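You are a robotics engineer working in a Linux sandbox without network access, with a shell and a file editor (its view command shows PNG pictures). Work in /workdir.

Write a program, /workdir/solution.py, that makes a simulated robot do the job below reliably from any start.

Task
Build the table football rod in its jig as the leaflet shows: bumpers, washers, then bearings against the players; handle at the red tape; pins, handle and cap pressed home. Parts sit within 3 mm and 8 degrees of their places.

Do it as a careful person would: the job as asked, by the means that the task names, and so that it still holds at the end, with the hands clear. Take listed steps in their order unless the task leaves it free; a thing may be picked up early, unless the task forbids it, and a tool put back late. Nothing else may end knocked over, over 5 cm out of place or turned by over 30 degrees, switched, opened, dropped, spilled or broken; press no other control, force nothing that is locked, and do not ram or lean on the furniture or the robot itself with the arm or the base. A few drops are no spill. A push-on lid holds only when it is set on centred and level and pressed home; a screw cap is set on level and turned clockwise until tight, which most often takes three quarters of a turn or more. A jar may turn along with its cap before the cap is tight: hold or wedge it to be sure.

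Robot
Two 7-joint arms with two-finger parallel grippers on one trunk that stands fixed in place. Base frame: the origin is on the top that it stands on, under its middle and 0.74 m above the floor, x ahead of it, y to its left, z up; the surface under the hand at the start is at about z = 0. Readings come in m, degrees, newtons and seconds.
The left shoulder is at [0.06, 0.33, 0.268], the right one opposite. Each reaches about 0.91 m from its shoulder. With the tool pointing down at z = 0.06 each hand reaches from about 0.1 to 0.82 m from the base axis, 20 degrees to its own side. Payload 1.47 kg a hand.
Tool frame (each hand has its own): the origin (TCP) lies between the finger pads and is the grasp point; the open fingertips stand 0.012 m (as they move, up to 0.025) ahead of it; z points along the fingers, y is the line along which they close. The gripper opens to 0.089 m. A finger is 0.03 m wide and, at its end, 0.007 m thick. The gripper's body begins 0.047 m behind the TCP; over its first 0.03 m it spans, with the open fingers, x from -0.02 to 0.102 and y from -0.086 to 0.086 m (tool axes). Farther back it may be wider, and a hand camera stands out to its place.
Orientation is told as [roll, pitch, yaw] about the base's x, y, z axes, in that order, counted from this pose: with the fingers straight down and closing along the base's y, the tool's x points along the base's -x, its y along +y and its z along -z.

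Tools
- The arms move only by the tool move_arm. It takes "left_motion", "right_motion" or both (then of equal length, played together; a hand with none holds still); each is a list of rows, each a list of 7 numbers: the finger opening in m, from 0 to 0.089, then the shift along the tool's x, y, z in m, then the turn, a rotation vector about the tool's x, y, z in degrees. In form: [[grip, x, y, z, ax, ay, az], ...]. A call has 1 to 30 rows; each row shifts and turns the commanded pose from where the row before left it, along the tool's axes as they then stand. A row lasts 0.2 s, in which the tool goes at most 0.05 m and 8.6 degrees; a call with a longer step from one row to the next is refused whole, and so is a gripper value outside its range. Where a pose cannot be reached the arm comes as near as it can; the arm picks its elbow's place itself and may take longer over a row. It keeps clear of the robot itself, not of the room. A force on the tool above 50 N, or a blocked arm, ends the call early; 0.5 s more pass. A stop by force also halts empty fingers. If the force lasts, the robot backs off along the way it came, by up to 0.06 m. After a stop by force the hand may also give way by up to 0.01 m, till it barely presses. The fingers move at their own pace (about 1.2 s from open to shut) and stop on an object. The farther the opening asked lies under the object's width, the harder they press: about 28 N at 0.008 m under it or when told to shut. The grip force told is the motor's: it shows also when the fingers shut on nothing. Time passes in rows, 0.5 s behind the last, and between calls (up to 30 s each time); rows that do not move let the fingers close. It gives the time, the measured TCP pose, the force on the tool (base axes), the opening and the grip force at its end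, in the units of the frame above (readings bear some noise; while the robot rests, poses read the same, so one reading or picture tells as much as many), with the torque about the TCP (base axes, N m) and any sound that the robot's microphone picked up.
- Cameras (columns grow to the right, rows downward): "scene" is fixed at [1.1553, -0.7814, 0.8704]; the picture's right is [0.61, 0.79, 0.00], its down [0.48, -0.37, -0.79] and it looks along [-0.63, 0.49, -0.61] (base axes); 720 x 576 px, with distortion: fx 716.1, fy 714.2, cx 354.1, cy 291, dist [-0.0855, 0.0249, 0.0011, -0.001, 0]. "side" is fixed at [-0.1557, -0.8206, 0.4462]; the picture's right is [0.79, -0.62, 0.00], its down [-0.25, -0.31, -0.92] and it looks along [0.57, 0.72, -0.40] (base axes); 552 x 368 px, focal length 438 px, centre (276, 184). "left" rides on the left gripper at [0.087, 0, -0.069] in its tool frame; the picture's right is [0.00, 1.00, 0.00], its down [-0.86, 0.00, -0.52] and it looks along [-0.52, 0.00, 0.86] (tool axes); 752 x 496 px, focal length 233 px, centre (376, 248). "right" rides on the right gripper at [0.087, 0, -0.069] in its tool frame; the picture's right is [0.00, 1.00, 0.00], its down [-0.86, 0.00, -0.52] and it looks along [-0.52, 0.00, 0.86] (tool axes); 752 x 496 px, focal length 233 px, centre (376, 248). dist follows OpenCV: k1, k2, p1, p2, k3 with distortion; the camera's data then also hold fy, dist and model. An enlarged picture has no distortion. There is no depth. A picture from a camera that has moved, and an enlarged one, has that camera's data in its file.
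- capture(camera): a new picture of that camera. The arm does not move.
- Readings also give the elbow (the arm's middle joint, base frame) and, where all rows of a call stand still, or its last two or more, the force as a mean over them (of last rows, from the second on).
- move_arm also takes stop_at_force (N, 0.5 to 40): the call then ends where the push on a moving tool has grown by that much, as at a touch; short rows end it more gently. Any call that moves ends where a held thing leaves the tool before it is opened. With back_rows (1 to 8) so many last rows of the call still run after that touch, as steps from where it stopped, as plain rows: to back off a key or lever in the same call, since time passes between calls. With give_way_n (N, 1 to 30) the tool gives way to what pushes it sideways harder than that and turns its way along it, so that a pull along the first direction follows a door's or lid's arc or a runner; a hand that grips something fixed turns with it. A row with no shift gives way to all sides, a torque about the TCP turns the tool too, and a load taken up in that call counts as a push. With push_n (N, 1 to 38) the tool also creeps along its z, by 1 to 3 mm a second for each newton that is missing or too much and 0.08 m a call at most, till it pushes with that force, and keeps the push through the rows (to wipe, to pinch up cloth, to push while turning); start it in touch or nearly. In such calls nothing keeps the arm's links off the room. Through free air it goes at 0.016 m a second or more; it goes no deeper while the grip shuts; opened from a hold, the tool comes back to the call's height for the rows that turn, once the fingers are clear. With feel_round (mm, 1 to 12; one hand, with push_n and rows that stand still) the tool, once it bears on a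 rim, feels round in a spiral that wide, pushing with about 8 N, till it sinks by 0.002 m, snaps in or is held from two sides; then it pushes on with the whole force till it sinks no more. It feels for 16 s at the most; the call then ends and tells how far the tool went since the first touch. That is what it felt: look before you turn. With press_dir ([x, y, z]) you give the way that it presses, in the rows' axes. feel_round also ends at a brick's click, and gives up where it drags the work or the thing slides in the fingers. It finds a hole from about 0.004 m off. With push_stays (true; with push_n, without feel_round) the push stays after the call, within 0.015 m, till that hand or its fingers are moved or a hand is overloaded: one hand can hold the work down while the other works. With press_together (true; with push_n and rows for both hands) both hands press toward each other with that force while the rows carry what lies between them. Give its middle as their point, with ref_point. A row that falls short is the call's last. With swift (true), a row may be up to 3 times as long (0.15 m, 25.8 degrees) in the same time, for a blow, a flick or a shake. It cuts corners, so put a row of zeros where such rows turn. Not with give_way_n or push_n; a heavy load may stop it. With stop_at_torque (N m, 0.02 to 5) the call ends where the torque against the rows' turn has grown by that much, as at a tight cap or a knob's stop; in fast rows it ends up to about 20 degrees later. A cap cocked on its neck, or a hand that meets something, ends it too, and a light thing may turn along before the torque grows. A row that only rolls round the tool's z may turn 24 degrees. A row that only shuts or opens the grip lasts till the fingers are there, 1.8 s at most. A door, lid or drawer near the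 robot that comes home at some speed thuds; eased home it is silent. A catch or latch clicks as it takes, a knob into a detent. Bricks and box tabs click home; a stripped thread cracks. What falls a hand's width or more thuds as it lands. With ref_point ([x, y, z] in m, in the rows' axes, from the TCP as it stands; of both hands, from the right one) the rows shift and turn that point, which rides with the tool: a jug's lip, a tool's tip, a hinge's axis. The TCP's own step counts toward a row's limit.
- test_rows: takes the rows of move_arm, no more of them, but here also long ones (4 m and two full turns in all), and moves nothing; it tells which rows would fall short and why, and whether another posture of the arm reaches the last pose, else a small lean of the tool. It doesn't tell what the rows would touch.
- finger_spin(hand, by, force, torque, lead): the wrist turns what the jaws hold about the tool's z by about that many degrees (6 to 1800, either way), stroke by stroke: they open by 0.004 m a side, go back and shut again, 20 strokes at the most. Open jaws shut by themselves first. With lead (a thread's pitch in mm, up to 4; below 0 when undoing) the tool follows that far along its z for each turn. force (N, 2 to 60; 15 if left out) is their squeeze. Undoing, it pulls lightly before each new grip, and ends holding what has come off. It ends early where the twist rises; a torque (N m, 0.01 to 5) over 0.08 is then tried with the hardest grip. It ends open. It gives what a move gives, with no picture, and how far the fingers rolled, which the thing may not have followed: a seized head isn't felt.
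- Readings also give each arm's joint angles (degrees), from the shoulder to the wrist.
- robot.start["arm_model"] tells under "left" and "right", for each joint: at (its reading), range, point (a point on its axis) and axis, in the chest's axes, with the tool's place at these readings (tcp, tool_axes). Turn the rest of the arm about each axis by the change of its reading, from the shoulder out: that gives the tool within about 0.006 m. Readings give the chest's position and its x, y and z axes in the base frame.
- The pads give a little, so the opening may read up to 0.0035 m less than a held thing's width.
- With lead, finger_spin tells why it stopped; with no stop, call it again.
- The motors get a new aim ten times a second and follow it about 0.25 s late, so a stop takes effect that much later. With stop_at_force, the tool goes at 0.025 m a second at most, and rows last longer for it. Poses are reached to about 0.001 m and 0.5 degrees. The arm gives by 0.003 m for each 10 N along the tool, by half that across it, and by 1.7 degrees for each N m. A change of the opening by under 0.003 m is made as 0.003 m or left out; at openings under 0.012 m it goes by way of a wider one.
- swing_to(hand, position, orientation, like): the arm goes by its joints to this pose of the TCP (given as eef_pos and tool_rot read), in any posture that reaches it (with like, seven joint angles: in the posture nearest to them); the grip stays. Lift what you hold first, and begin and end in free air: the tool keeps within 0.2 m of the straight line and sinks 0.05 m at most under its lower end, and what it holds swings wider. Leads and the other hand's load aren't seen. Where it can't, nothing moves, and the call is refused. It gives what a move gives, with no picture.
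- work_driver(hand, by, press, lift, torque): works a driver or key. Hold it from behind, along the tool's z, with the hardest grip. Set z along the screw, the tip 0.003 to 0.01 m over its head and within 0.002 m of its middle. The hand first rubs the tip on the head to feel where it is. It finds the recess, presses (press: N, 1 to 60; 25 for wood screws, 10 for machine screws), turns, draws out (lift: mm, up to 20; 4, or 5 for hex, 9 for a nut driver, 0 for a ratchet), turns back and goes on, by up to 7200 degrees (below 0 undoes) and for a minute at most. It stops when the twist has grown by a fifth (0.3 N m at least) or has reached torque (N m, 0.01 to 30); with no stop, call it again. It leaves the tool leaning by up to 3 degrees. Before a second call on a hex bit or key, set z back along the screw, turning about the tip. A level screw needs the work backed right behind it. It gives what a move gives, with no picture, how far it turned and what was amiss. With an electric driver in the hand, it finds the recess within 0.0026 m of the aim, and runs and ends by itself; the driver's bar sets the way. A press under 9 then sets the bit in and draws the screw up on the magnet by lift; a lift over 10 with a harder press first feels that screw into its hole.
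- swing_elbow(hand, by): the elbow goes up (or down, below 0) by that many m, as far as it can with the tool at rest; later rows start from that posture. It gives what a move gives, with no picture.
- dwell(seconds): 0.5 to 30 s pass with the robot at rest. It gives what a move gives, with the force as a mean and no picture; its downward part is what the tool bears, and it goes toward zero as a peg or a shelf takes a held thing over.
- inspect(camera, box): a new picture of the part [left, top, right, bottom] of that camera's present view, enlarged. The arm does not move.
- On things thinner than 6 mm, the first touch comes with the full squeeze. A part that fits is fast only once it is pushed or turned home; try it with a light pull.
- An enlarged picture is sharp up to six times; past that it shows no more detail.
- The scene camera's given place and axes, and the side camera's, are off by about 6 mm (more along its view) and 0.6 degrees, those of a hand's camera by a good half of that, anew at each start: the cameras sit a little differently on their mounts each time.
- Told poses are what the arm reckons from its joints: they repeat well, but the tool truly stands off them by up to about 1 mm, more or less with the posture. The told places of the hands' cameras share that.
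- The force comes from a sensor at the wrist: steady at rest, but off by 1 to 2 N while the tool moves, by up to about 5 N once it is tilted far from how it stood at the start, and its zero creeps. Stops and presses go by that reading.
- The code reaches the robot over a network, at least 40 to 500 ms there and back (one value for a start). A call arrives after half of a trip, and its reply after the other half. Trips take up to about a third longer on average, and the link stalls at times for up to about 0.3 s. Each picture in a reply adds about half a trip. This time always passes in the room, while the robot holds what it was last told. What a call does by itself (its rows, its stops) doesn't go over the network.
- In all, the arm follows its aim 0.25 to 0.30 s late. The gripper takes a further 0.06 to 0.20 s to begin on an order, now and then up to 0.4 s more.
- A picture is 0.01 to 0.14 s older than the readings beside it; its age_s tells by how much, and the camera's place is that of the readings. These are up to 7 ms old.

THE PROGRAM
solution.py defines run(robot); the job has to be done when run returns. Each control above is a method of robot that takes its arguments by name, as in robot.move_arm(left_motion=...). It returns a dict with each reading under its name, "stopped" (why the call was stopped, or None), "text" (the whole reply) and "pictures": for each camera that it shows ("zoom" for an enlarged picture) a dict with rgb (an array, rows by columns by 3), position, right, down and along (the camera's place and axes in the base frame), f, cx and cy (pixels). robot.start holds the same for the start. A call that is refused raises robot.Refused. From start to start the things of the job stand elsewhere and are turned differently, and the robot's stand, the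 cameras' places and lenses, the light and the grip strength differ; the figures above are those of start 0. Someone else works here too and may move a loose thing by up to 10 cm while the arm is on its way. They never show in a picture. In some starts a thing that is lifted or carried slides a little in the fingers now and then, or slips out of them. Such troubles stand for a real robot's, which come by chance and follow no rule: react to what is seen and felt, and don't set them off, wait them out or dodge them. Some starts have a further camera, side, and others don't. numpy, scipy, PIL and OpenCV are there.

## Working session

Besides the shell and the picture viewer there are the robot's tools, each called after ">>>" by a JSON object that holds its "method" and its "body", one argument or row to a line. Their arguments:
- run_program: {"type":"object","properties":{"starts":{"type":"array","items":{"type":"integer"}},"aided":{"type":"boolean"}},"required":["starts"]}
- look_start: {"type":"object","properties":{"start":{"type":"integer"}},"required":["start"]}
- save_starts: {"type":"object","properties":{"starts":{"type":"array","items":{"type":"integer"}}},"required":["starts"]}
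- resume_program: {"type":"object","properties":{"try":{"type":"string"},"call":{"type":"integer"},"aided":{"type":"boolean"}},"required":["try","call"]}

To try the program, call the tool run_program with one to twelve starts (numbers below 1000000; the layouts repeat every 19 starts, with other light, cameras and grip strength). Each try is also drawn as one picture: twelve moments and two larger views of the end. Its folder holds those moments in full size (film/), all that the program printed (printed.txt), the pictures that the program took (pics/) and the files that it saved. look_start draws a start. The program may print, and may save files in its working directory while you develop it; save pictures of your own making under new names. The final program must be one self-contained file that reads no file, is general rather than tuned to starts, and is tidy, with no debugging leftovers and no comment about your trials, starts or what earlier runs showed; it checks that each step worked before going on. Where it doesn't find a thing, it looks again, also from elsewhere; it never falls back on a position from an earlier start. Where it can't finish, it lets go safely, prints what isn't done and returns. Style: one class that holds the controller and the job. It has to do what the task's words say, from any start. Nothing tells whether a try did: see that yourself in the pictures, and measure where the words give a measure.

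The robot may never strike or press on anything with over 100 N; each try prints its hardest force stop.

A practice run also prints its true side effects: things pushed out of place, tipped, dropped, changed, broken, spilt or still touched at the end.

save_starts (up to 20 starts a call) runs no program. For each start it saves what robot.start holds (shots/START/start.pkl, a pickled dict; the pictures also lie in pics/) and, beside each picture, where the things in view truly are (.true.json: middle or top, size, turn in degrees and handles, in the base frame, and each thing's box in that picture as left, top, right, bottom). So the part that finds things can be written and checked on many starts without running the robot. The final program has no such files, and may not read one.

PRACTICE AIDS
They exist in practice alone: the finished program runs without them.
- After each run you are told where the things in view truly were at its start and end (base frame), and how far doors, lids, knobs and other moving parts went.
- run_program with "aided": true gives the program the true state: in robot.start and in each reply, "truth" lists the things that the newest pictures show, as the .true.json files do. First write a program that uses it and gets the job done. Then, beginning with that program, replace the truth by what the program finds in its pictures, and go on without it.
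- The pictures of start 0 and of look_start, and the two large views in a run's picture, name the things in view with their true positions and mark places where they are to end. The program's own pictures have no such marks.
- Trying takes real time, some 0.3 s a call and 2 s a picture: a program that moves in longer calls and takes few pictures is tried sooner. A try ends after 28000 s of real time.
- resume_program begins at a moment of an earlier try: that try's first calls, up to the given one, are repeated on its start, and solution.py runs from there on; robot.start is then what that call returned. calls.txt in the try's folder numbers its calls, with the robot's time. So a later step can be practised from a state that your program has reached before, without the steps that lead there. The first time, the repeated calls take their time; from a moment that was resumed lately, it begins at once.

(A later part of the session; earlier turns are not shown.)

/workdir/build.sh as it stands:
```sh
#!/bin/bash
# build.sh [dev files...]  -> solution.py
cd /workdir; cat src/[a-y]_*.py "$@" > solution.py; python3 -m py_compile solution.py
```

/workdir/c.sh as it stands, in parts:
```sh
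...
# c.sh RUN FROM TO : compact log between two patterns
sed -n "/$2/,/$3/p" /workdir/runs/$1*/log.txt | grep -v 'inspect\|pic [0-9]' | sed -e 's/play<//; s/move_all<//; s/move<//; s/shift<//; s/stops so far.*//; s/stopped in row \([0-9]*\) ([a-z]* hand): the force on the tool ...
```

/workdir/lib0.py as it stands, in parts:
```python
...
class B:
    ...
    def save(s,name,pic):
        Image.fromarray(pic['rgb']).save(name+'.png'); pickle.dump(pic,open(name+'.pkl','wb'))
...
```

```bash
cd /workdir; sed -n '80,139p' runs/092_start342/log.txt | sed -e 's/play<//; s/move<//; s/shift<//; s/<logged//; s/<insist//g; s/<last_look//; s/move_all<//; s/, /,/g' | cut -c1-150 | grep -v "travel\|park" | head -50; grep -n "TRUTH" runs/092_start342/log.txt | cut -c1-700; grep -n "STATIONS\|PLAYER_FLOOR =" src/*.py | head -5; grep -n -A12 '"jig":' src/b_shapes.py | cut -c1-200 | head -40
```

```text
58 1943s set_grip<centre_rod  R p[369.0,126.0,129.8] r[0.0,11.8,-30.0] F[-1.5,-0.8,-1.4] w39.6/0   
61 1949s centre_rod {'stop_at_force': 4.0} R p[263.2,-69.3,66.1] r[0.2,-14.9,-0.2] F[-1.2,-0.8,-1.4] w39.6/0   
62 1950s settle<centre_rod  R p[263.2,-69.3,66.3] r[0.2,-14.9,-0.2] F[-1.2,-0.9,-1.3] w39.6/0   
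63 1950s settle  R p[264.1,-69.9,66.6] r[0.2,-14.9,-0.2] F[-1.1,-0.9,-1.4] w39.6/0   
64 1951s settle  R p[264.0,-69.8,66.6] r[0.2,-14.9,-0.2] F[-1.1,-0.9,-1.4] w39.6/0   
65 1952s settle  R p[263.8,-68.8,66.2] r[0.2,-14.9,-0.2] F[-1.3,-0.7,-0.9] w39.6/0   
66 1953s settle  R p[263.8,-69.3,66.0] r[0.2,-14.9,-0.2] F[-1.2,-0.8,-1.5] w39.6/0   
67 1954s set_grip<centre_rod  R p[263.7,-69.4,65.9] r[0.1,-14.9,-0.3] F[-1.1,-1.9,-1.7] w26.9/1   
68 1956s centre_rod  R p[264.0,-68.4,67.0] r[0.2,-14.9,-0.2] F[-1.3,-1.2,-1.6] w26.9/0   
69 1958s centre_rod  R p[264.2,-71.2,66.4] r[0.2,-14.9,-0.2] F[-1.3,-0.6,-1.4] w26.9/0   
70 1960s centre_rod  R p[263.6,-69.6,66.5] r[0.2,-14.9,-0.2] F[-1.3,-0.8,-1.6] w26.9/0   
71 1961s set_grip<release<centre_rod  R p[263.6,-69.6,66.5] r[0.2,-14.9,-0.2] F[-1.3,-0.8,-1.5] w39.6/0   
72 1962s release  R p[263.8,-68.9,81.5] r[0.2,-14.9,-0.2] F[-1.1,-0.6,-1.4] w39.6/0   
73 1963s release  R p[263.8,-69.8,116.8] r[0.3,-14.9,-0.2] F[-0.9,-0.7,-1.3] w39.6/0   
74 1964s set_grip<centre_rod  R p[263.9,-69.7,116.6] r[0.2,-14.9,-0.2] F[-1.2,-0.8,-1.6] w39.6/0   
79 1974s centre_rod {'stop_at_force': 4.0} R p[276.5,-239.1,66.3] r[0.0,-15.1,179.9] F[-1.3,-0.4,-1.2] w39.6/0   
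80 1975s settle<centre_rod  R p[276.6,-239.1,66.5] r[0.0,-15.1,179.8] F[-1.3,-0.6,-1.4] w39.6/0   
81 1976s settle  R p[276.6,-239.1,66.5] r[0.0,-15.1,179.8] F[-1.4,-0.6,-1.4] w39.6/0   
82 1977s settle  R p[275.2,-239.9,65.2] r[0.0,-15.1,179.8] F[-1.5,-0.4,-1.3] w39.6/0   
83 1978s settle  R p[276.0,-238.6,66.4] r[0.0,-15.1,179.9] F[-1.4,-0.4,-1.2] w39.6/0   
84 1979s settle  R p[276.5,-240.1,66.1] r[0.0,-15.1,179.8] F[-1.4,-0.4,-1.3] w39.6/0   
85 1980s settle  R p[276.4,-240.1,66.1] r[0.0,-15.1,179.8] F[-1.4,-0.3,-1.2] w39.6/0   
86 1980s settle  R p[275.7,-238.9,66.2] r[0.0,-15.1,179.9] F[-1.2,-0.3,-1.3] w39.6/0   
87 1982s set_grip<centre_rod  R p[275.7,-239.0,66.2] r[0.0,-15.1,179.8] F[-1.1,-1.2,-1.2] w26.9/0   
88 1984s centre_rod  R p[276.1,-240.1,66.2] r[-0.1,-15.1,179.9] F[-1.9,0.9,-1.0] w26.9/1   
89 1986s centre_rod  R p[276.2,-237.8,66.1] r[0.1,-15.1,179.8] F[-1.5,-3.5,-0.7] w27.1/2   
90 1988s centre_rod  R p[275.8,-239.1,66.3] r[-0.1,-15.1,179.9] F[-1.3,0.2,-1.0] w26.9/0   
91 1989s set_grip<release<centre_rod  R p[275.7,-239.1,66.2] r[-0.1,-15.1,179.9] F[-1.2,-0.5,-1.3] w40.1/0   
92 1990s release  R p[276.4,-239.4,81.1] r[-0.1,-15.0,179.9] F[-1.2,-0.4,-1.3] w40.1/0   
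93 1991s release  R p[275.5,-239.3,115.8] r[-0.1,-14.9,179.9] F[-1.1,-0.2,-1.2] w40.1/0   
97 1997s set_grip<centre_rod  L p[180.4,600.1,269.7] r[-0.1,-0.1,-120.1] F[0.9,-0.6,0.7] w40.3/0   
102 2006s centre_rod {'stop_at_force': 4.0} L p[265.2,100.3,66.9] r[0.0,-15.1,-0.2] F[0.8,-0.6,0.4] w40.3/0   
103 2006s settle<centre_rod  L p[265.2,100.4,67.1] r[0.0,-15.1,-0.1] F[0.7,-0.6,0.4] w40.3/0   
104 2007s settle  L p[265.2,100.5,67.0] r[0.0,-15.1,-0.1] F[0.7,-0.6,0.5] w40.3/0   
105 2008s settle  L p[264.3,100.8,65.7] r[0.0,-15.1,-0.2] F[0.8,-0.6,0.3] w40.3/0   
106 2009s settle  L p[264.4,100.8,65.8] r[0.0,-15.1,-0.1] F[0.9,-0.7,0.3] w40.3/0   
107 2010s settle  L p[264.4,101.0,67.1] r[0.0,-15.1,-0.1] F[0.7,-0.7,0.3] w40.3/0   
108 2011s settle  L p[265.3,100.6,66.8] r[0.0,-15.1,-0.1] F[0.8,-0.6,0.2] w40.3/0   
109 2012s settle  L p[264.3,100.9,65.8] r[0.0,-15.1,-0.2] F[0.6,-0.7,0.2] w40.3/0   
110 2013s set_grip<centre_rod  L p[264.3,100.9,65.7] r[0.0,-15.1,-0.2] F[0.7,-0.6,0.4] w27.1/0   
111 2015s centre_rod  L p[264.8,101.7,67.0] r[0.0,-15.1,-0.2] F[0.5,-1.4,0.3] w27.1/0   
112 2017s centre_rod  L p[264.8,99.8,66.4] r[0.1,-15.1,-0.1] F[0.8,1.0,0.4] w27.6/1   
113 2019s centre_rod  L p[265.1,100.4,66.6] r[0.0,-15.1,-0.1] F[0.7,-0.5,0.1] w27.1/0   
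114 2020s set_grip<release<centre_rod  L p[265.1,100.4,66.5] r[0.0,-15.1,-0.1] F[0.5,-0.4,0.3] w40.3/0   
115 2021s release  L p[264.1,101.4,81.3] r[0.0,-15.1,-0.2] F[0.9,-0.3,0.2] w40.3/0   
116 2022s release  L p[265.1,101.3,116.8] r[-0.1,-15.2,-0.2] F[0.9,-0.5,0.1] w40.3/0   
STEP last look False snaps 3
5:TRUTH ('football player', [0.296, 0.098, 0.049], -90.0, 5) ('player chest', [0.31, -0.072, 0.058], 91.0, 0) ('football player', [0.297, -0.241, 0.043], -90.0, 1) ('player chest', [0.309, 0.098, 0.062], 90.0, 5) ('football player', [0.296, -0.072, 0.048], -90.0, 0) ('player chest', [0.311, -0.241, 0.053], 91.0, 1) ('player rod', [0.31, -0.072, 0.05], 70.0, 92) ('rod bearing', [0.31, 0.159, 0.056], 177.0, 92) ('rod bearing', [0.311, -0.303, 0.043], 70.0, 92) ('end cap', [0.309, 0.364, 0.061], 49.0, 91)
389:TRUTH ('football player', [0.295, 0.1, 0.043], -90.0, 0) ('player chest', [0.31, -0.069, 0.053], 90.0, 0) ('football player', [0.296, -0.239, 0.043], -90.0, 0) ('player chest', [0.309, 0.1, 0.053], 90.0, 0) ('football player', [0.296, -0.07, 0.043], -90.0, 0) ('player chest', [0.311, -0.24, 0.053], 90.0, 0) ('player rod', [0.31, -0.069, 0.045], 0.0, 90) ('rod bearing', [0.309, 0.162, 0.045], -180.0, 90) ('rod bearing', [0.31, -0.302, 0.045], 0.0, 90) ('end cap', [0.308, 0.367, 0.045], -6.0, 90)
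453:TRUTH ('football player', [0.295, 0.099, 0.043], -90.0, 0) ('player chest', [0.31, -0.07, 0.053], 90.0, 0) ('football player', [0.296, -0.241, 0.043], -90.0, 0) ('player chest', [0.309, 0.099, 0.053], 90.0, 0) ('football player', [0.296, -0.071, 0.043], -90.0, 0) ('player chest', [0.311, -0.241, 0.053], 90.0, 0) ('player rod', [0.31, -0.071, 0.045], 0.0, 90) ('rod bearing', [0.309, 0.16, 0.045], -180.0, 90) ('rod bearing', [0.31, -0.303, 0.045], 0.0, 90) ('end cap', [0.308, 0.364, 0.045], 0.0, 90)
src/b_shapes.py:63:STATIONS = (-170, 0, 170)
src/b_shapes.py:68:MARKINGS = [turned("red", [(-365, 8.1), (-345, 8.1)], solid=False)] + [dot("black", x, 0, 8, 2.6) for x in STATIONS]
src/b_shapes.py:90:           + [block("wood", 24, (y - 19, y + 19), (12, 30)) for y in STATIONS]
src/b_shapes.py:91:           + [block("wood", (51, 59), (y - 10, y + 10), (12, 47)) for y in STATIONS],
src/f_job.py:6:        return self.all_of("jig")[0].pose @ frame([0.0, STATIONS[index] * MM, height])
89:    "jig": [block("wood", (-73, 60), 215, (0, 12))]
90-           + [block("wood", 24, (y - 19, y + 19), (12, 30)) for y in STATIONS]
91-           + [block("wood", (51, 59), (y - 10, y + 10), (12, 47)) for y in STATIONS],
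92-    "screw": [dot("screw", 0, 0, 0, 4)],
93-    "tray": [block("wood", 66, 142, (0, 6))]
94-            + [block("wood", (x - wide, x + wide), (y - long, y + long), (6, 11)) for _, x, y, wide, long in NESTS],
95-    "pin block": [block("wood", 14, 58, (0, 20))] + [dot("black", 0, y, 20, 3) for y in (-36, 0, 36)]
96-                 + [dot("screw", 0, y, 20, 4) for y in (-51, 51)],
97-    "dish": [piece("white", [(x + 22 * np.sign(x), y + 22 * np.sign(y), z) for x, y in circle(10, 18) @ turn(Z, 5)[:2, :2]
98-                             for z in (2, 18)]),
99-             turned("white", [(x, y) for x, y in circle(17.5, 18) if y > 1], 20.5)],
100-    "leaflet": [piece("white", [(x, y, z) for x, z in ((0, 0), (148, 264), (148, 0)) for y in (-210, 210)])],
101-}
--
132:SWEEPS = {"jig": (12.0, 1.5, 0.02), "leaflet": (9.0, 3.0, 0.08), "tray": (12.0, 2.0, 0.02), "rod": (6.0, 0.5, 0.006),
133-          "pin block": (12.0, 4.0, 0.012), "rest": (6.0, 6.0, 0.018), "dish": (45.0, 10.0, 0.01),
134-          "handle": (180.0, 10.0, 0.02)}
135-
136-# How the parts lie when they are the right way up, and how those stand that have fallen on an end.
137-LIES = {kind: frame() for kind in KIT}
138-LIES.update({kind: frame(Z * DRAWINGS[kind][0].high[2], turn(Z, -90.0 if kind == "cap" else 90.0)) for kind in IN_TRAY},
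139-            pin=frame(Z * 0.0065, turn(Y, 8.0)), rod=frame(Z * 0.022, turn(Z, 90.0)))
140-UPENDED = {kind: frame(Z * half_length(kind), turn(Y, 90.0)) for kind in IN_TRAY[:4]}
141-END_FOR_END = frame(axes=turn(Z, 180.0))
142-
143-# The rolls and turns after which a part looks much the same.
144-VARIANTS = {"player": list(product(range(0, 360, 90), [0])), "chest": list(product((0, 180), (0, 90)))}
```

```bash
cd /workdir; ./build.sh src/z_run.py; cp solution.py final_b.py; cp -r src src_bak11; python -m pyflakes solution.py 2>&1 | head; wc -l solution.py; grep -n "open(\|pickle\|truth\|^class " solution.py; tail -8 solution.py
```

```text
python3.13: No module named pyflakes
2194 solution.py
668:class Trouble(Exception):
672:class Lost(Exception):
676:class Blocked(Exception):
680:class RodBuilder:
            self.let_go()
        for hand in HANDS:
            with suppress(Blocked, Lost):
                self.park(hand)


def run(robot):
    RodBuilder(robot).build()
```

>>> {"method": "run_program", "body": {
  "starts": [348,349,350,351,352,353]
}}

```text
start 348: the program ran to its end; ended at 1940 s after 1347 calls; force stops 0; side effects: none; picture: runs/093_start348/film.png
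truly, at the start (base frame, m): football player middle [0.454, 0.263, 0.013], turned -86.0 degrees; player chest middle [0.252, 0.312, 0.007], turned 95.0 degrees; football player middle [0.43, 0.324, 0.013], turned -89.0 degrees; player chest middle [0.295, 0.222, 0.007], turned 18.0 degrees; football player middle [0.306, 0.421, 0.013], turned -85.0 degrees; player chest middle [0.439, 0.184, 0.007], turned -92.0 degrees; player rod middle [0.188, -0.02, 0.022], turned 90.0 degrees; rod bumper middle [0.405, -0.22, 0.019], turned 90.0 degrees; rod bumper middle [0.473, -0.22, 0.019], turned 90.0 degrees; rod washer middle [0.405, -0.268, 0.021], turned 90.0 degrees; rod washer middle [0.473, -0.268, 0.021], turned 90.0 degrees; rod bearing middle [0.405, -0.316, 0.025], turned -126.0 degrees; rod bearing middle [0.473, -0.316, 0.025], turned -126.0 degrees; end cap middle [0.473, -0.389, 0.017], turned -90.0 degrees; push pin middle [0.387, -0.101, 0.004], turned 69.0 degrees; push pin middle [0.29, -0.337, 0.004], turned -90.0 degrees
truly, at the end (base frame, m): football player middle [0.296, -0.02, 0.043], turned -90.0 degrees; player chest middle [0.31, -0.02, 0.053], turned 90.0 degrees; football player middle [0.296, -0.19, 0.043], turned -90.0 degrees; player chest middle [0.31, 0.149, 0.053], turned 90.0 degrees; football player middle [0.296, 0.15, 0.043], turned -90.0 degrees; player chest middle [0.311, -0.189, 0.053], turned -90.0 degrees; player rod middle [0.31, -0.02, 0.045], turned 180.0 degrees; rod bumper middle [0.31, 0.181, 0.045], turned 180.0 degrees; rod bumper middle [0.31, -0.221, 0.045], turned 180.0 degrees; rod washer middle [0.31, -0.234, 0.045], turned 180.0 degrees; rod washer middle [0.31, 0.194, 0.045], turned -180.0 degrees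; rod bearing middle [0.31, 0.211, 0.045], turned 180.0 degrees; rod bearing middle [0.31, -0.251, 0.045], turned 180.0 degrees; end cap middle [0.31, 0.415, 0.045], turned -180.0 degrees; push pin middle [0.31, 0.15, 0.051], turned -44.0 degrees; push pin middle [0.31, -0.02, 0.052], turned 45.0 degrees
All parts are on their seats and pressed, but 4 of 5 push fits were heard to snap.

start 349: the program ran to its end; ended at 2664 s after 1463 calls; force stops 0; side effects: none; picture: runs/093_start349/film.png
truly, at the start (base frame, m): football player middle [0.422, 0.207, 0.013], turned -81.0 degrees; player chest middle [0.393, 0.044, 0.007], turned -85.0 degrees; football player middle [0.485, 0.299, 0.013], turned -72.0 degrees; player chest middle [0.263, 0.211, 0.007], turned 81.0 degrees; football player middle [0.266, 0.349, 0.013], turned -157.0 degrees; player chest middle [0.32, 0.222, 0.007], turned 3.0 degrees; player rod middle [0.188, -0.07, 0.022], turned 90.0 degrees; rod bumper middle [0.405, -0.27, 0.019], turned 90.0 degrees; rod bumper middle [0.473, -0.27, 0.019], turned 90.0 degrees; rod washer middle [0.405, -0.318, 0.021], turned 90.0 degrees; rod washer middle [0.473, -0.318, 0.021], turned 90.0 degrees; rod bearing middle [0.405, -0.366, 0.025], turned -126.0 degrees; rod bearing middle [0.473, -0.366, 0.025], turned -126.0 degrees; end cap middle [0.473, -0.439, 0.017], turned -90.0 degrees; push pin middle [0.223, -0.14, 0.004], turned 54.0 degrees; push pin middle [0.441, -0.086, 0.004], turned 151.0 degrees
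truly, at the end (base frame, m): football player middle [0.296, -0.071, 0.043], turned -90.0 degrees; player chest middle [0.31, 0.099, 0.053], turned -90.0 degrees; football player middle [0.296, -0.241, 0.043], turned -90.0 degrees; player chest middle [0.31, -0.071, 0.053], turned 90.0 degrees; football player middle [0.296, 0.099, 0.043], turned -90.0 degrees; player chest middle [0.311, -0.241, 0.053], turned 90.0 degrees; player rod middle [0.31, -0.071, 0.045], turned -180.0 degrees; rod bumper middle [0.311, -0.272, 0.045], turned -180.0 degrees; rod bumper middle [0.31, 0.13, 0.045], turned -180.0 degrees; rod washer middle [0.311, -0.285, 0.045], turned 0.0 degrees; rod washer middle [0.31, 0.144, 0.045], turned -180.0 degrees; rod bearing middle [0.311, -0.302, 0.045], turned -180.0 degrees; rod bearing middle [0.31, 0.16, 0.045], turned -180.0 degrees; end cap middle [0.309, 0.363, 0.045], turned -180.0 degrees; push pin middle [0.31, -0.071, 0.051], turned 45.0 degrees; push pin middle [0.31, -0.241, 0.052], turned 45.0 degrees
All parts are on their seats and pressed, but 4 of 5 push fits were heard to snap.

start 350: the program ran to its end; ended at 2022 s after 1371 calls; force stops 0; side effects: none; picture: runs/093_start350/film.png
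truly, at the start (base frame, m): football player middle [0.408, 0.132, 0.013], turned -149.0 degrees; player chest middle [0.245, 0.181, 0.007], turned 41.0 degrees; football player middle [0.413, 0.252, 0.013], turned -84.0 degrees; player chest middle [0.261, 0.288, 0.007], turned 12.0 degrees; football player middle [0.382, 0.397, 0.013], turned 73.0 degrees; player chest middle [0.397, -0.041, 0.007], turned -27.0 degrees; player rod middle [0.188, -0.07, 0.022], turned 90.0 degrees; rod bumper middle [0.405, -0.27, 0.019], turned 90.0 degrees; rod bumper middle [0.473, -0.27, 0.019], turned 90.0 degrees; rod washer middle [0.405, -0.318, 0.021], turned 90.0 degrees; rod washer middle [0.473, -0.318, 0.021], turned 90.0 degrees; rod bearing middle [0.405, -0.366, 0.025], turned -126.0 degrees; rod bearing middle [0.473, -0.366, 0.025], turned -126.0 degrees; end cap middle [0.473, -0.439, 0.017], turned -90.0 degrees; push pin middle [0.442, -0.098, 0.004], turned -178.0 degrees; push pin middle [0.107, -0.211, 0.004], turned 54.0 degrees
truly, at the end (base frame, m): football player middle [0.296, 0.099, 0.043], turned -90.0 degrees; player chest middle [0.311, -0.24, 0.053], turned 90.0 degrees; football player middle [0.297, -0.071, 0.043], turned -90.0 degrees; player chest middle [0.31, -0.071, 0.053], turned 90.0 degrees; football player middle [0.297, -0.241, 0.043], turned -90.0 degrees; player chest middle [0.31, 0.099, 0.053], turned -89.0 degrees; player rod middle [0.31, -0.071, 0.046], turned 0.0 degrees; rod bumper middle [0.31, 0.13, 0.045], turned 0.0 degrees; rod bumper middle [0.311, -0.272, 0.045], turned 0.0 degrees; rod washer middle [0.31, 0.144, 0.045], turned 0.0 degrees; rod washer middle [0.31, -0.285, 0.045], turned 0.0 degrees; rod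 bearing middle [0.311, -0.302, 0.045], turned 0.0 degrees; rod bearing middle [0.31, 0.16, 0.045], turned 180.0 degrees; end cap middle [0.31, 0.363, 0.045], turned -180.0 degrees; push pin middle [0.31, -0.071, 0.051], turned 45.0 degrees; push pin middle [0.31, 0.099, 0.051], turned 31.0 degrees
All parts are on their seats and pressed, but 4 of 5 push fits were heard to snap.

start 351: the program ran to its end; ended at 2294 s after 1561 calls; force stops 0; side effects: none; picture: runs/093_start351/film.png
truly, at the start (base frame, m): football player middle [0.463, 0.2, 0.013], turned -94.0 degrees; player chest middle [0.438, 0.132, 0.007], turned -47.0 degrees; football player middle [0.396, 0.267, 0.013], turned -85.0 degrees; player chest middle [0.238, 0.167, 0.007], turned 88.0 degrees; football player middle [0.371, 0.34, 0.013], turned -88.0 degrees; player chest middle [0.433, 0.026, 0.007], turned 60.0 degrees; player rod middle [0.188, -0.07, 0.022], turned 90.0 degrees; rod bumper middle [0.405, -0.27, 0.019], turned 90.0 degrees; rod bumper middle [0.473, -0.27, 0.019], turned 90.0 degrees; rod washer middle [0.405, -0.318, 0.021], turned 90.0 degrees; rod washer middle [0.473, -0.318, 0.021], turned 90.0 degrees; rod bearing middle [0.405, -0.366, 0.025], turned -126.0 degrees; rod bearing middle [0.473, -0.366, 0.025], turned -126.0 degrees; end cap middle [0.473, -0.439, 0.017], turned -90.0 degrees; push pin middle [0.378, -0.072, 0.004], turned 98.0 degrees; push pin middle [0.368, -0.312, 0.008], turned 156.0 degrees
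truly, at the end (base frame, m): football player middle [0.296, -0.071, 0.043], turned -90.0 degrees; player chest middle [0.31, -0.071, 0.053], turned -90.0 degrees; football player middle [0.297, -0.241, 0.043], turned -90.0 degrees; player chest middle [0.309, 0.099, 0.053], turned 90.0 degrees; football player middle [0.295, 0.099, 0.043], turned -90.0 degrees; player chest middle [0.31, -0.24, 0.053], turned 90.0 degrees; player rod middle [0.31, -0.071, 0.045], turned 0.0 degrees; rod bumper middle [0.309, 0.13, 0.045], turned 0.0 degrees; rod bumper middle [0.31, -0.273, 0.045], turned 0.0 degrees; rod washer middle [0.309, 0.144, 0.045], turned -180.0 degrees; rod washer middle [0.311, -0.286, 0.045], turned 0.0 degrees; rod bearing middle [0.311, -0.303, 0.045], turned 0.0 degrees; rod bearing middle [0.309, 0.16, 0.045], turned 0.0 degrees; end cap middle [0.308, 0.364, 0.045], turned 0.0 degrees; push pin middle [0.311, -0.241, 0.052], turned -136.0 degrees; push pin middle [0.309, 0.099, 0.051], turned 26.0 degrees
All parts are on their seats and pressed, but 4 of 5 push fits were heard to snap.

start 352: the program ran to its end; ended at 2180 s after 1448 calls; force stops 0; side effects: none; picture: runs/093_start352/film.png
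truly, at the start (base frame, m): football player middle [0.416, 0.122, 0.013], turned -87.0 degrees; player chest middle [0.58, 0.147, 0.007], turned -87.0 degrees; football player middle [0.43, 0.225, 0.013], turned -88.0 degrees; player chest middle [0.266, 0.162, 0.007], turned -13.0 degrees; football player middle [0.332, 0.311, 0.013], turned -77.0 degrees; player chest middle [0.425, 0.0, 0.007], turned 19.0 degrees; player rod middle [0.188, -0.12, 0.022], turned 90.0 degrees; rod bumper middle [0.405, -0.32, 0.019], turned 90.0 degrees; rod bumper middle [0.473, -0.32, 0.019], turned 90.0 degrees; rod washer middle [0.405, -0.368, 0.021], turned 90.0 degrees; rod washer middle [0.473, -0.368, 0.021], turned 90.0 degrees; rod bearing middle [0.405, -0.416, 0.025], turned -126.0 degrees; rod bearing middle [0.473, -0.416, 0.025], turned -126.0 degrees; end cap middle [0.473, -0.489, 0.017], turned -90.0 degrees; push pin middle [0.222, -0.015, 0.004], turned 60.0 degrees; push pin middle [0.258, -0.35, 0.004], turned -26.0 degrees
truly, at the end (base frame, m): football player middle [0.296, -0.29, 0.043], turned -90.0 degrees; player chest middle [0.309, 0.05, 0.053], turned -90.0 degrees; football player middle [0.296, -0.12, 0.043], turned -90.0 degrees; player chest middle [0.31, -0.12, 0.053], turned -90.0 degrees; football player middle [0.295, 0.05, 0.043], turned -90.0 degrees; player chest middle [0.31, -0.289, 0.053], turned 90.0 degrees; player rod middle [0.309, -0.12, 0.045], turned 0.0 degrees; rod bumper middle [0.309, 0.081, 0.045], turned 0.0 degrees; rod bumper middle [0.309, -0.322, 0.045], turned 0.0 degrees; rod washer middle [0.31, -0.335, 0.045], turned 0.0 degrees; rod washer middle [0.309, 0.095, 0.045], turned 0.0 degrees; rod bearing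 middle [0.31, -0.352, 0.045], turned 0.0 degrees; rod bearing middle [0.309, 0.111, 0.045], turned 0.0 degrees; end cap middle [0.309, 0.315, 0.045], turned 0.0 degrees; push pin middle [0.31, -0.12, 0.051], turned 44.0 degrees; push pin middle [0.31, -0.29, 0.052], turned 40.0 degrees
All parts are on their seats and pressed, but 4 of 5 push fits were heard to snap.

start 353: the program ran to its end; ended at 2073 s after 1453 calls; force stops 0; side effects: none; picture: runs/093_start353/film.png
truly, at the start (base frame, m): football player middle [0.422, 0.166, 0.014], turned -74.0 degrees; player chest middle [0.546, 0.219, 0.007], turned -90.0 degrees; football player middle [0.259, 0.271, 0.013], turned 28.0 degrees; player chest middle [0.455, 0.08, 0.007], turned 128.0 degrees; football player middle [0.443, 0.28, 0.013], turned -86.0 degrees; player chest middle [0.456, -0.097, 0.007], turned -18.0 degrees; player rod middle [0.188, -0.07, 0.022], turned 90.0 degrees; rod bumper middle [0.405, -0.27, 0.019], turned 90.0 degrees; rod bumper middle [0.473, -0.27, 0.019], turned 90.0 degrees; rod washer middle [0.405, -0.318, 0.021], turned 90.0 degrees; rod washer middle [0.473, -0.318, 0.021], turned 90.0 degrees; rod bearing middle [0.405, -0.366, 0.025], turned -126.0 degrees; rod bearing middle [0.473, -0.366, 0.025], turned -126.0 degrees; end cap middle [0.473, -0.439, 0.017], turned -90.0 degrees; push pin middle [0.224, -0.177, 0.004], turned -62.0 degrees; push pin middle [0.231, 0.152, 0.004], turned 22.0 degrees
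truly, at the end (base frame, m): football player middle [0.296, -0.241, 0.043], turned -90.0 degrees; player chest middle [0.309, 0.099, 0.053], turned -90.0 degrees; football player middle [0.296, 0.099, 0.043], turned -90.0 degrees; player chest middle [0.31, -0.241, 0.053], turned 90.0 degrees; football player middle [0.296, -0.071, 0.043], turned -90.0 degrees; player chest middle [0.31, -0.071, 0.053], turned -90.0 degrees; player rod middle [0.31, -0.071, 0.045], turned 0.0 degrees; rod bumper middle [0.31, -0.273, 0.045], turned 0.0 degrees; rod bumper middle [0.309, 0.13, 0.045], turned 0.0 degrees; rod washer middle [0.309, 0.144, 0.045], turned -180.0 degrees; rod washer middle [0.31, -0.286, 0.045], turned 0.0 degrees; rod bearing middle [0.309, 0.16, 0.045], turned 0.0 degrees; rod bearing middle [0.31, -0.303, 0.045], turned 0.0 degrees; end cap middle [0.309, 0.364, 0.045], turned 0.0 degrees; push pin middle [0.31, 0.099, 0.052], turned -61.0 degrees; push pin middle [0.31, -0.071, 0.052], turned 45.0 degrees
All parts are on their seats and pressed, but 4 of 5 push fits were heard to snap.
```

View /workdir/runs/093_start349/film.png

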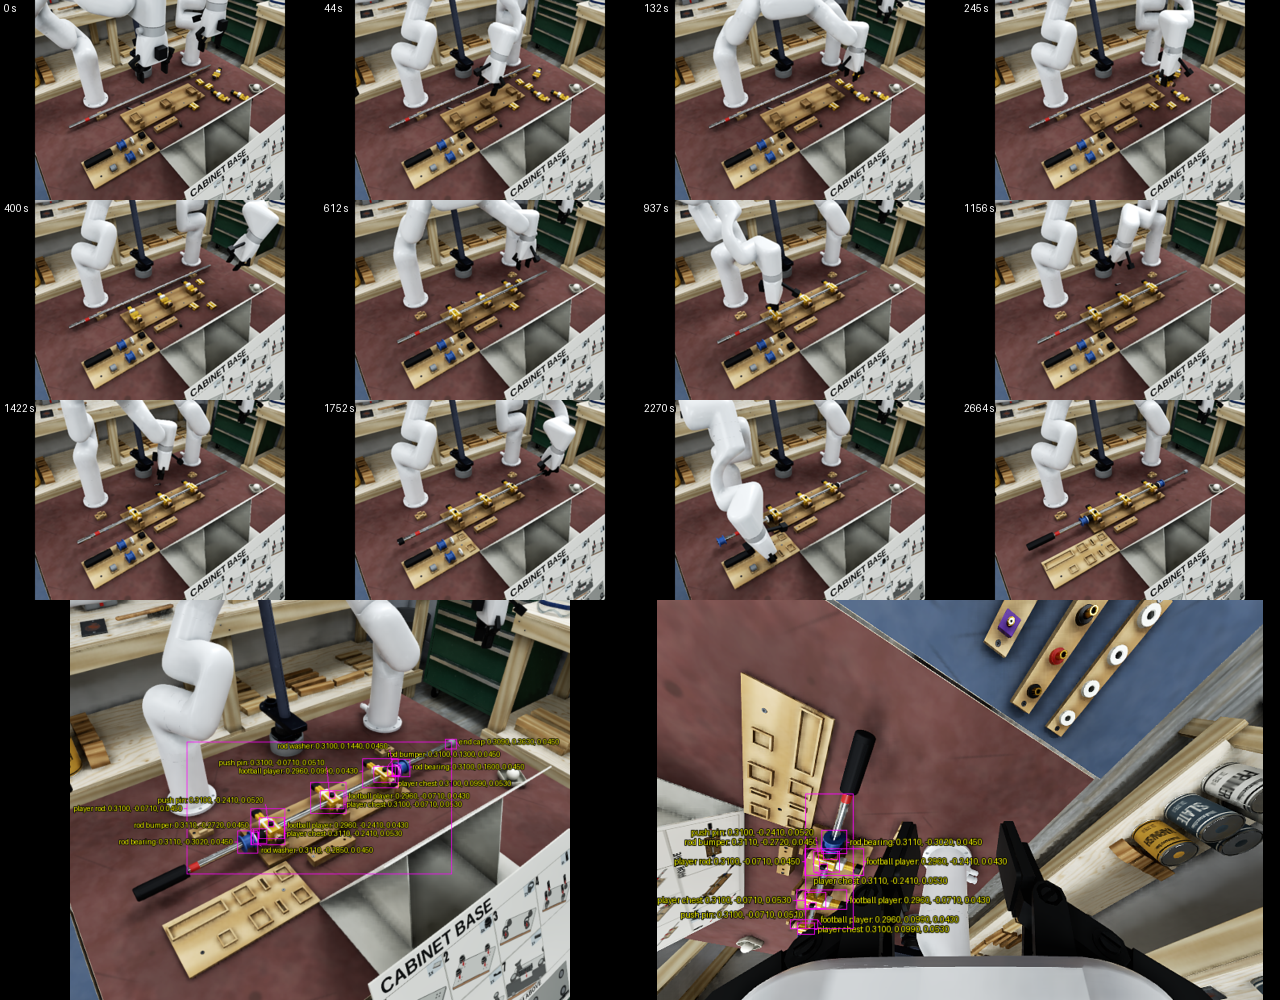

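```bash
cd /workdir; cmp solution.py final_b.py && echo same
```

```text
same
```

>>> {"method": "run_program", "body": {
  "starts": [354,355,356,357,358,359]
}}

```text
start 354: the program ran to its end; ended at 2313 s after 1267 calls; force stops 0; side effects: none; picture: runs/094_start354/film.png
truly, at the start (base frame, m): football player middle [0.422, 0.16, 0.013], turned 173.0 degrees; player chest middle [0.46, -0.181, 0.007], turned 125.0 degrees; football player middle [0.418, 0.281, 0.013], turned -96.0 degrees; player chest middle [0.285, 0.299, 0.007], turned 18.0 degrees; football player middle [0.397, 0.374, 0.013], turned -117.0 degrees; player chest middle [0.407, 0.006, 0.007], turned 131.0 degrees; player rod middle [0.188, -0.07, 0.022], turned 90.0 degrees; rod bumper middle [0.405, -0.27, 0.019], turned 90.0 degrees; rod bumper middle [0.473, -0.27, 0.019], turned 90.0 degrees; rod washer middle [0.405, -0.318, 0.021], turned 90.0 degrees; rod washer middle [0.473, -0.318, 0.021], turned 90.0 degrees; rod bearing middle [0.405, -0.366, 0.025], turned -126.0 degrees; rod bearing middle [0.473, -0.366, 0.025], turned -126.0 degrees; end cap middle [0.473, -0.439, 0.017], turned -90.0 degrees; push pin middle [0.447, -0.064, 0.004], turned -18.0 degrees; push pin middle [0.575, -0.355, 0.004], turned 82.0 degrees
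truly, at the end (base frame, m): football player middle [0.296, -0.07, 0.043], turned -90.0 degrees; player chest middle [0.309, -0.07, 0.053], turned 90.0 degrees; football player middle [0.295, 0.099, 0.043], turned -90.0 degrees; player chest middle [0.31, 0.099, 0.053], turned 90.0 degrees; football player middle [0.296, -0.241, 0.043], turned -90.0 degrees; player chest middle [0.31, -0.24, 0.053], turned 90.0 degrees; player rod middle [0.31, -0.071, 0.045], turned 0.0 degrees; rod bumper middle [0.31, -0.272, 0.045], turned 0.0 degrees; rod bumper middle [0.309, 0.131, 0.045], turned 0.0 degrees; rod washer middle [0.31, -0.286, 0.045], turned 0.0 degrees; rod washer middle [0.309, 0.144, 0.045], turned 180.0 degrees; rod bearing middle [0.309, 0.161, 0.045], turned 0.0 degrees; rod bearing middle [0.31, -0.302, 0.045], turned 0.0 degrees; end cap middle [0.309, 0.364, 0.045], turned 0.0 degrees; push pin middle [0.31, -0.24, 0.052], turned 45.0 degrees; push pin middle [0.31, -0.07, 0.051], turned 122.0 degrees
All parts are on their seats and pressed, but 4 of 5 push fits were heard to snap.

start 355: the program ran to its end; ended at 1935 s after 1343 calls; force stops 0; side effects: none; picture: runs/094_start355/film.png
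truly, at the start (base frame, m): football player middle [0.464, 0.194, 0.013], turned -92.0 degrees; player chest middle [0.258, 0.294, 0.007], turned 4.0 degrees; football player middle [0.471, 0.269, 0.013], turned -108.0 degrees; player chest middle [0.438, 0.125, 0.007], turned -50.0 degrees; football player middle [0.384, 0.362, 0.013], turned -71.0 degrees; player chest middle [0.453, -0.127, 0.007], turned -60.0 degrees; player rod middle [0.188, -0.07, 0.022], turned 90.0 degrees; rod bumper middle [0.405, -0.27, 0.019], turned 90.0 degrees; rod bumper middle [0.473, -0.27, 0.019], turned 90.0 degrees; rod washer middle [0.405, -0.318, 0.021], turned 90.0 degrees; rod washer middle [0.473, -0.318, 0.021], turned 90.0 degrees; rod bearing middle [0.405, -0.366, 0.025], turned -126.0 degrees; rod bearing middle [0.473, -0.366, 0.025], turned -126.0 degrees; end cap middle [0.473, -0.439, 0.017], turned -90.0 degrees; push pin middle [0.455, 0.041, 0.004], turned -41.0 degrees; push pin middle [0.247, -0.328, 0.004], turned -35.0 degrees
truly, at the end (base frame, m): football player middle [0.296, -0.071, 0.043], turned -90.0 degrees; player chest middle [0.309, 0.099, 0.053], turned 90.0 degrees; football player middle [0.297, -0.241, 0.043], turned -90.0 degrees; player chest middle [0.311, -0.24, 0.053], turned -90.0 degrees; football player middle [0.295, 0.099, 0.043], turned -90.0 degrees; player chest middle [0.31, -0.07, 0.053], turned -90.0 degrees; player rod middle [0.31, -0.071, 0.045], turned -180.0 degrees; rod bumper middle [0.309, 0.131, 0.045], turned -180.0 degrees; rod bumper middle [0.311, -0.272, 0.045], turned -180.0 degrees; rod washer middle [0.309, 0.144, 0.045], turned -180.0 degrees; rod washer middle [0.311, -0.286, 0.045], turned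 -180.0 degrees; rod bearing middle [0.311, -0.302, 0.045], turned -180.0 degrees; rod bearing middle [0.309, 0.161, 0.045], turned -180.0 degrees; end cap middle [0.308, 0.364, 0.045], turned -179.0 degrees; push pin middle [0.31, -0.07, 0.051], turned -45.0 degrees; push pin middle [0.309, 0.099, 0.052], turned -84.0 degrees
All parts are on their seats and pressed, but 4 of 5 push fits were heard to snap.

start 356: the program ran to its end; ended at 2151 s after 1549 calls; force stops 0; side effects: none; picture: runs/094_start356/film.png
truly, at the start (base frame, m): football player middle [0.408, 0.082, 0.013], turned -100.0 degrees; player chest middle [0.27, 0.125, 0.007], turned -168.0 degrees; football player middle [0.444, 0.195, 0.013], turned -71.0 degrees; player chest middle [0.46, -0.299, 0.007], turned 8.0 degrees; football player middle [0.278, 0.213, 0.013], turned -85.0 degrees; player chest middle [0.521, 0.106, 0.007], turned 121.0 degrees; player rod middle [0.188, -0.17, 0.022], turned 90.0 degrees; rod bumper middle [0.405, -0.37, 0.019], turned 90.0 degrees; rod bumper middle [0.473, -0.37, 0.019], turned 90.0 degrees; rod washer middle [0.405, -0.418, 0.021], turned 90.0 degrees; rod washer middle [0.473, -0.418, 0.021], turned 90.0 degrees; rod bearing middle [0.405, -0.466, 0.025], turned -126.0 degrees; rod bearing middle [0.473, -0.466, 0.025], turned -126.0 degrees; end cap middle [0.473, -0.539, 0.017], turned -90.0 degrees; push pin middle [0.229, 0.054, 0.004], turned -174.0 degrees; push pin middle [0.14, -0.44, 0.004], turned 93.0 degrees
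truly, at the end (base frame, m): football player middle [0.297, -0.341, 0.043], turned -90.0 degrees; player chest middle [0.31, -0.001, 0.053], turned -90.0 degrees; football player middle [0.296, -0.171, 0.043], turned -90.0 degrees; player chest middle [0.31, -0.34, 0.053], turned 90.0 degrees; football player middle [0.296, -0.001, 0.043], turned -90.0 degrees; player chest middle [0.31, -0.171, 0.053], turned 90.0 degrees; player rod middle [0.31, -0.171, 0.045], turned 0.0 degrees; rod bumper middle [0.31, -0.373, 0.045], turned 0.0 degrees; rod bumper middle [0.31, 0.03, 0.045], turned 0.0 degrees; rod washer middle [0.31, -0.386, 0.045], turned 0.0 degrees; rod washer middle [0.31, 0.044, 0.045], turned 0.0 degrees; rod bearing middle [0.31, -0.403, 0.045], turned 0.0 degrees; rod bearing middle [0.31, 0.06, 0.045], turned 0.0 degrees; end cap middle [0.31, 0.263, 0.045], turned 0.0 degrees; push pin middle [0.31, -0.001, 0.052], turned -45.0 degrees; push pin middle [0.31, -0.171, 0.052], turned 37.0 degrees
All parts are on their seats and pressed, but 4 of 5 push fits were heard to snap.

start 357: the program ran to its end; ended at 2526 s after 1495 calls; force stops 0; side effects: none; picture: runs/094_start357/film.png
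truly, at the start (base frame, m): football player middle [0.272, 0.237, 0.013], turned 34.0 degrees; player chest middle [0.478, 0.426, 0.007], turned 166.0 degrees; football player middle [0.412, 0.262, 0.013], turned 113.0 degrees; player chest middle [0.399, 0.178, 0.007], turned -93.0 degrees; football player middle [0.377, 0.362, 0.013], turned -95.0 degrees; player chest middle [0.424, -0.038, 0.007], turned 162.0 degrees; player rod middle [0.188, -0.07, 0.022], turned 90.0 degrees; rod bumper middle [0.405, -0.27, 0.019], turned 90.0 degrees; rod bumper middle [0.473, -0.27, 0.019], turned 90.0 degrees; rod washer middle [0.405, -0.318, 0.021], turned 90.0 degrees; rod washer middle [0.473, -0.318, 0.021], turned 90.0 degrees; rod bearing middle [0.405, -0.366, 0.025], turned -126.0 degrees; rod bearing middle [0.473, -0.366, 0.025], turned -126.0 degrees; end cap middle [0.473, -0.439, 0.017], turned -90.0 degrees; push pin middle [0.227, 0.023, 0.004], turned -97.0 degrees; push pin middle [0.222, -0.252, 0.004], turned -109.0 degrees
truly, at the end (base frame, m): football player middle [0.296, -0.071, 0.043], turned -90.0 degrees; player chest middle [0.31, 0.099, 0.053], turned 90.0 degrees; football player middle [0.296, 0.099, 0.043], turned -90.0 degrees; player chest middle [0.31, -0.24, 0.053], turned -90.0 degrees; football player middle [0.296, -0.241, 0.043], turned -90.0 degrees; player chest middle [0.31, -0.071, 0.053], turned 90.0 degrees; player rod middle [0.31, -0.071, 0.045], turned 0.0 degrees; rod bumper middle [0.31, 0.13, 0.045], turned 180.0 degrees; rod bumper middle [0.31, -0.272, 0.045], turned 0.0 degrees; rod washer middle [0.31, 0.144, 0.045], turned -180.0 degrees; rod washer middle [0.31, -0.285, 0.045], turned 0.0 degrees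; rod bearing middle [0.31, -0.302, 0.045], turned 0.0 degrees; rod bearing middle [0.31, 0.16, 0.045], turned 0.0 degrees; end cap middle [0.31, 0.363, 0.045], turned 0.0 degrees; push pin middle [0.31, 0.099, 0.051], turned -88.0 degrees; push pin middle [0.31, -0.241, 0.052], turned 44.0 degrees
All parts are on their seats and pressed, but 4 of 5 push fits were heard to snap.

start 358: the program ran to its end; ended at 2163 s after 1462 calls; force stops 0; side effects: none; picture: runs/094_start358/film.png
truly, at the start (base frame, m): football player middle [0.412, 0.203, 0.013], turned 90.0 degrees; player chest middle [0.295, 0.187, 0.007], turned -29.0 degrees; football player middle [0.401, 0.28, 0.013], turned -97.0 degrees; player chest middle [0.414, -0.025, 0.007], turned 17.0 degrees; football player middle [0.406, 0.356, 0.013], turned -94.0 degrees; player chest middle [0.528, 0.197, 0.007], turned -154.0 degrees; player rod middle [0.188, -0.07, 0.022], turned 90.0 degrees; rod bumper middle [0.405, -0.27, 0.019], turned 90.0 degrees; rod bumper middle [0.473, -0.27, 0.019], turned 90.0 degrees; rod washer middle [0.405, -0.318, 0.021], turned 90.0 degrees; rod washer middle [0.473, -0.318, 0.021], turned 90.0 degrees; rod bearing middle [0.405, -0.366, 0.025], turned -126.0 degrees; rod bearing middle [0.473, -0.366, 0.025], turned -126.0 degrees; end cap middle [0.473, -0.439, 0.017], turned -90.0 degrees; push pin middle [0.383, -0.109, 0.004], turned 88.0 degrees; push pin middle [0.418, 0.039, 0.004], turned 138.0 degrees
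truly, at the end (base frame, m): football player middle [0.296, -0.241, 0.043], turned -90.0 degrees; player chest middle [0.31, 0.099, 0.053], turned -90.0 degrees; football player middle [0.296, -0.071, 0.043], turned -90.0 degrees; player chest middle [0.309, -0.07, 0.053], turned 90.0 degrees; football player middle [0.295, 0.099, 0.043], turned -90.0 degrees; player chest middle [0.31, -0.24, 0.053], turned -90.0 degrees; player rod middle [0.31, -0.071, 0.045], turned -180.0 degrees; rod bumper middle [0.309, 0.13, 0.045], turned 180.0 degrees; rod bumper middle [0.31, -0.273, 0.045], turned -180.0 degrees; rod washer middle [0.31, 0.144, 0.045], turned 180.0 degrees; rod washer middle [0.31, -0.286, 0.045], turned 180.0 degrees; rod bearing middle [0.309, 0.16, 0.045], turned 180.0 degrees; rod bearing middle [0.31, -0.303, 0.045], turned -180.0 degrees; end cap middle [0.309, 0.364, 0.045], turned -173.0 degrees; push pin middle [0.309, 0.099, 0.052], turned -55.0 degrees; push pin middle [0.31, -0.241, 0.052], turned 46.0 degrees
All parts are on their seats and pressed, but 4 of 5 push fits were heard to snap.

start 359: the program ran to its end; ended at 2490 s after 1549 calls; force stops 0; side effects: none; picture: runs/094_start359/film.png
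truly, at the start (base frame, m): football player middle [0.445, 0.199, 0.013], turned -75.0 degrees; player chest middle [0.411, 0.031, 0.007], turned -120.0 degrees; football player middle [0.472, 0.293, 0.013], turned -85.0 degrees; player chest middle [0.32, 0.182, 0.007], turned -57.0 degrees; football player middle [0.296, 0.301, 0.013], turned 27.0 degrees; player chest middle [0.453, -0.088, 0.007], turned 150.0 degrees; player rod middle [0.188, -0.07, 0.022], turned 90.0 degrees; rod bumper middle [0.405, -0.27, 0.019], turned 90.0 degrees; rod bumper middle [0.473, -0.27, 0.019], turned 90.0 degrees; rod washer middle [0.405, -0.318, 0.021], turned 90.0 degrees; rod washer middle [0.473, -0.318, 0.021], turned 90.0 degrees; rod bearing middle [0.405, -0.366, 0.025], turned -126.0 degrees; rod bearing middle [0.473, -0.366, 0.025], turned -126.0 degrees; end cap middle [0.473, -0.439, 0.017], turned -90.0 degrees; push pin middle [0.136, -0.152, 0.004], turned 20.0 degrees; push pin middle [0.353, -0.466, 0.004], turned 48.0 degrees
truly, at the end (base frame, m): football player middle [0.297, -0.24, 0.043], turned -90.0 degrees; player chest middle [0.311, -0.239, 0.053], turned -90.0 degrees; football player middle [0.297, 0.1, 0.043], turned -90.0 degrees; player chest middle [0.311, -0.069, 0.053], turned -90.0 degrees; football player middle [0.297, -0.069, 0.043], turned -90.0 degrees; player chest middle [0.311, 0.1, 0.053], turned 90.0 degrees; player rod middle [0.311, -0.07, 0.045], turned 180.0 degrees; rod bumper middle [0.311, -0.271, 0.045], turned 180.0 degrees; rod bumper middle [0.311, 0.132, 0.045], turned 180.0 degrees; rod washer middle [0.311, -0.284, 0.045], turned 180.0 degrees; rod washer middle [0.311, 0.145, 0.045], turned 180.0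 degrees; rod bearing middle [0.311, 0.162, 0.045], turned 180.0 degrees; rod bearing middle [0.311, -0.301, 0.045], turned 180.0 degrees; end cap middle [0.311, 0.365, 0.045], turned -180.0 degrees; push pin middle [0.31, -0.069, 0.052], turned 44.0 degrees; push pin middle [0.31, 0.1, 0.051], turned -63.0 degrees
All parts are on their seats and pressed, but 4 of 5 push fits were heard to snap.
```

```bash
cd /workdir; cmp solution.py final_b.py && echo same; ls runs/094_start354 runs/094_start354/film; head -5 runs/094_start354/calls.txt; tail -3 runs/094_start354/calls.txt; ls runs/094_start354/pics | tail -8; for d in runs/093_* runs/094_*; do echo $d $(grep -c -i -E "stopp|left the|thud|slip" $d/calls.txt) $(wc -l < $d/printed.txt); done
```

```text
same
runs/094_start354:
calls.txt
film
film.png
pics
printed.txt
solution.py

runs/094_start354/film:
00_0s.png
01_47s.png
02_98s.png
03_206s.png
04_324s.png
05_531s.png
06_853s.png
07_1049s.png
08_1291s.png
09_1588s.png
10_1959s.png
11_2313s.png
1 4.4 s swing_to
2 5.7 s move_arm
3 8.5 s swing_to
4 11.3 s swing_to
5 12.5 s move_arm
1265 2309.5 s swing_to
1266 2311.9 s swing_to
1267 2313.1 s move_arm
945_zoom.json
945_zoom.png
975_zoom.json
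975_zoom.png
981_zoom.json
981_zoom.png
986_zoom.json
986_zoom.png
runs/093_start348 0 1
runs/093_start349 0 1
runs/093_start350 0 1
runs/093_start351 0 1
runs/093_start352 0 1
runs/093_start353 0 1
runs/094_start354 0 1
runs/094_start355 0 1
runs/094_start356 0 1
runs/094_start357 0 1
runs/094_start358 0 1
runs/094_start359 0 1
```

```bash
cd /workdir; python - <<'E'
import glob
from PIL import Image, ImageDraw
ds=sorted(glob.glob('runs/093_*')+glob.glob('runs/094_*'))
W,H=640,400
for k in range(2):
    sheet=Image.new('RGB',(W*3,H*2))
    for i,d in enumerate(ds[6*k:6*k+6]):
        im=Image.open(sorted(glob.glob(d+'/film/11_*'))[0]).convert('RGB')
        w,h=im.size
        c=im.crop((int(w*.03),int(h*.25),int(w*.95),int(h*.97))).resize((W,H),Image.LANCZOS)
        ImageDraw.Draw(c).text((5,5),d[-3:],fill=(255,255,0))
        sheet.paste(c,(W*(i%3),H*(i//3)))
    sheet.save(f'pics/ends{k}.png')
print(im.size)
E
```

```text
(640, 400)
```

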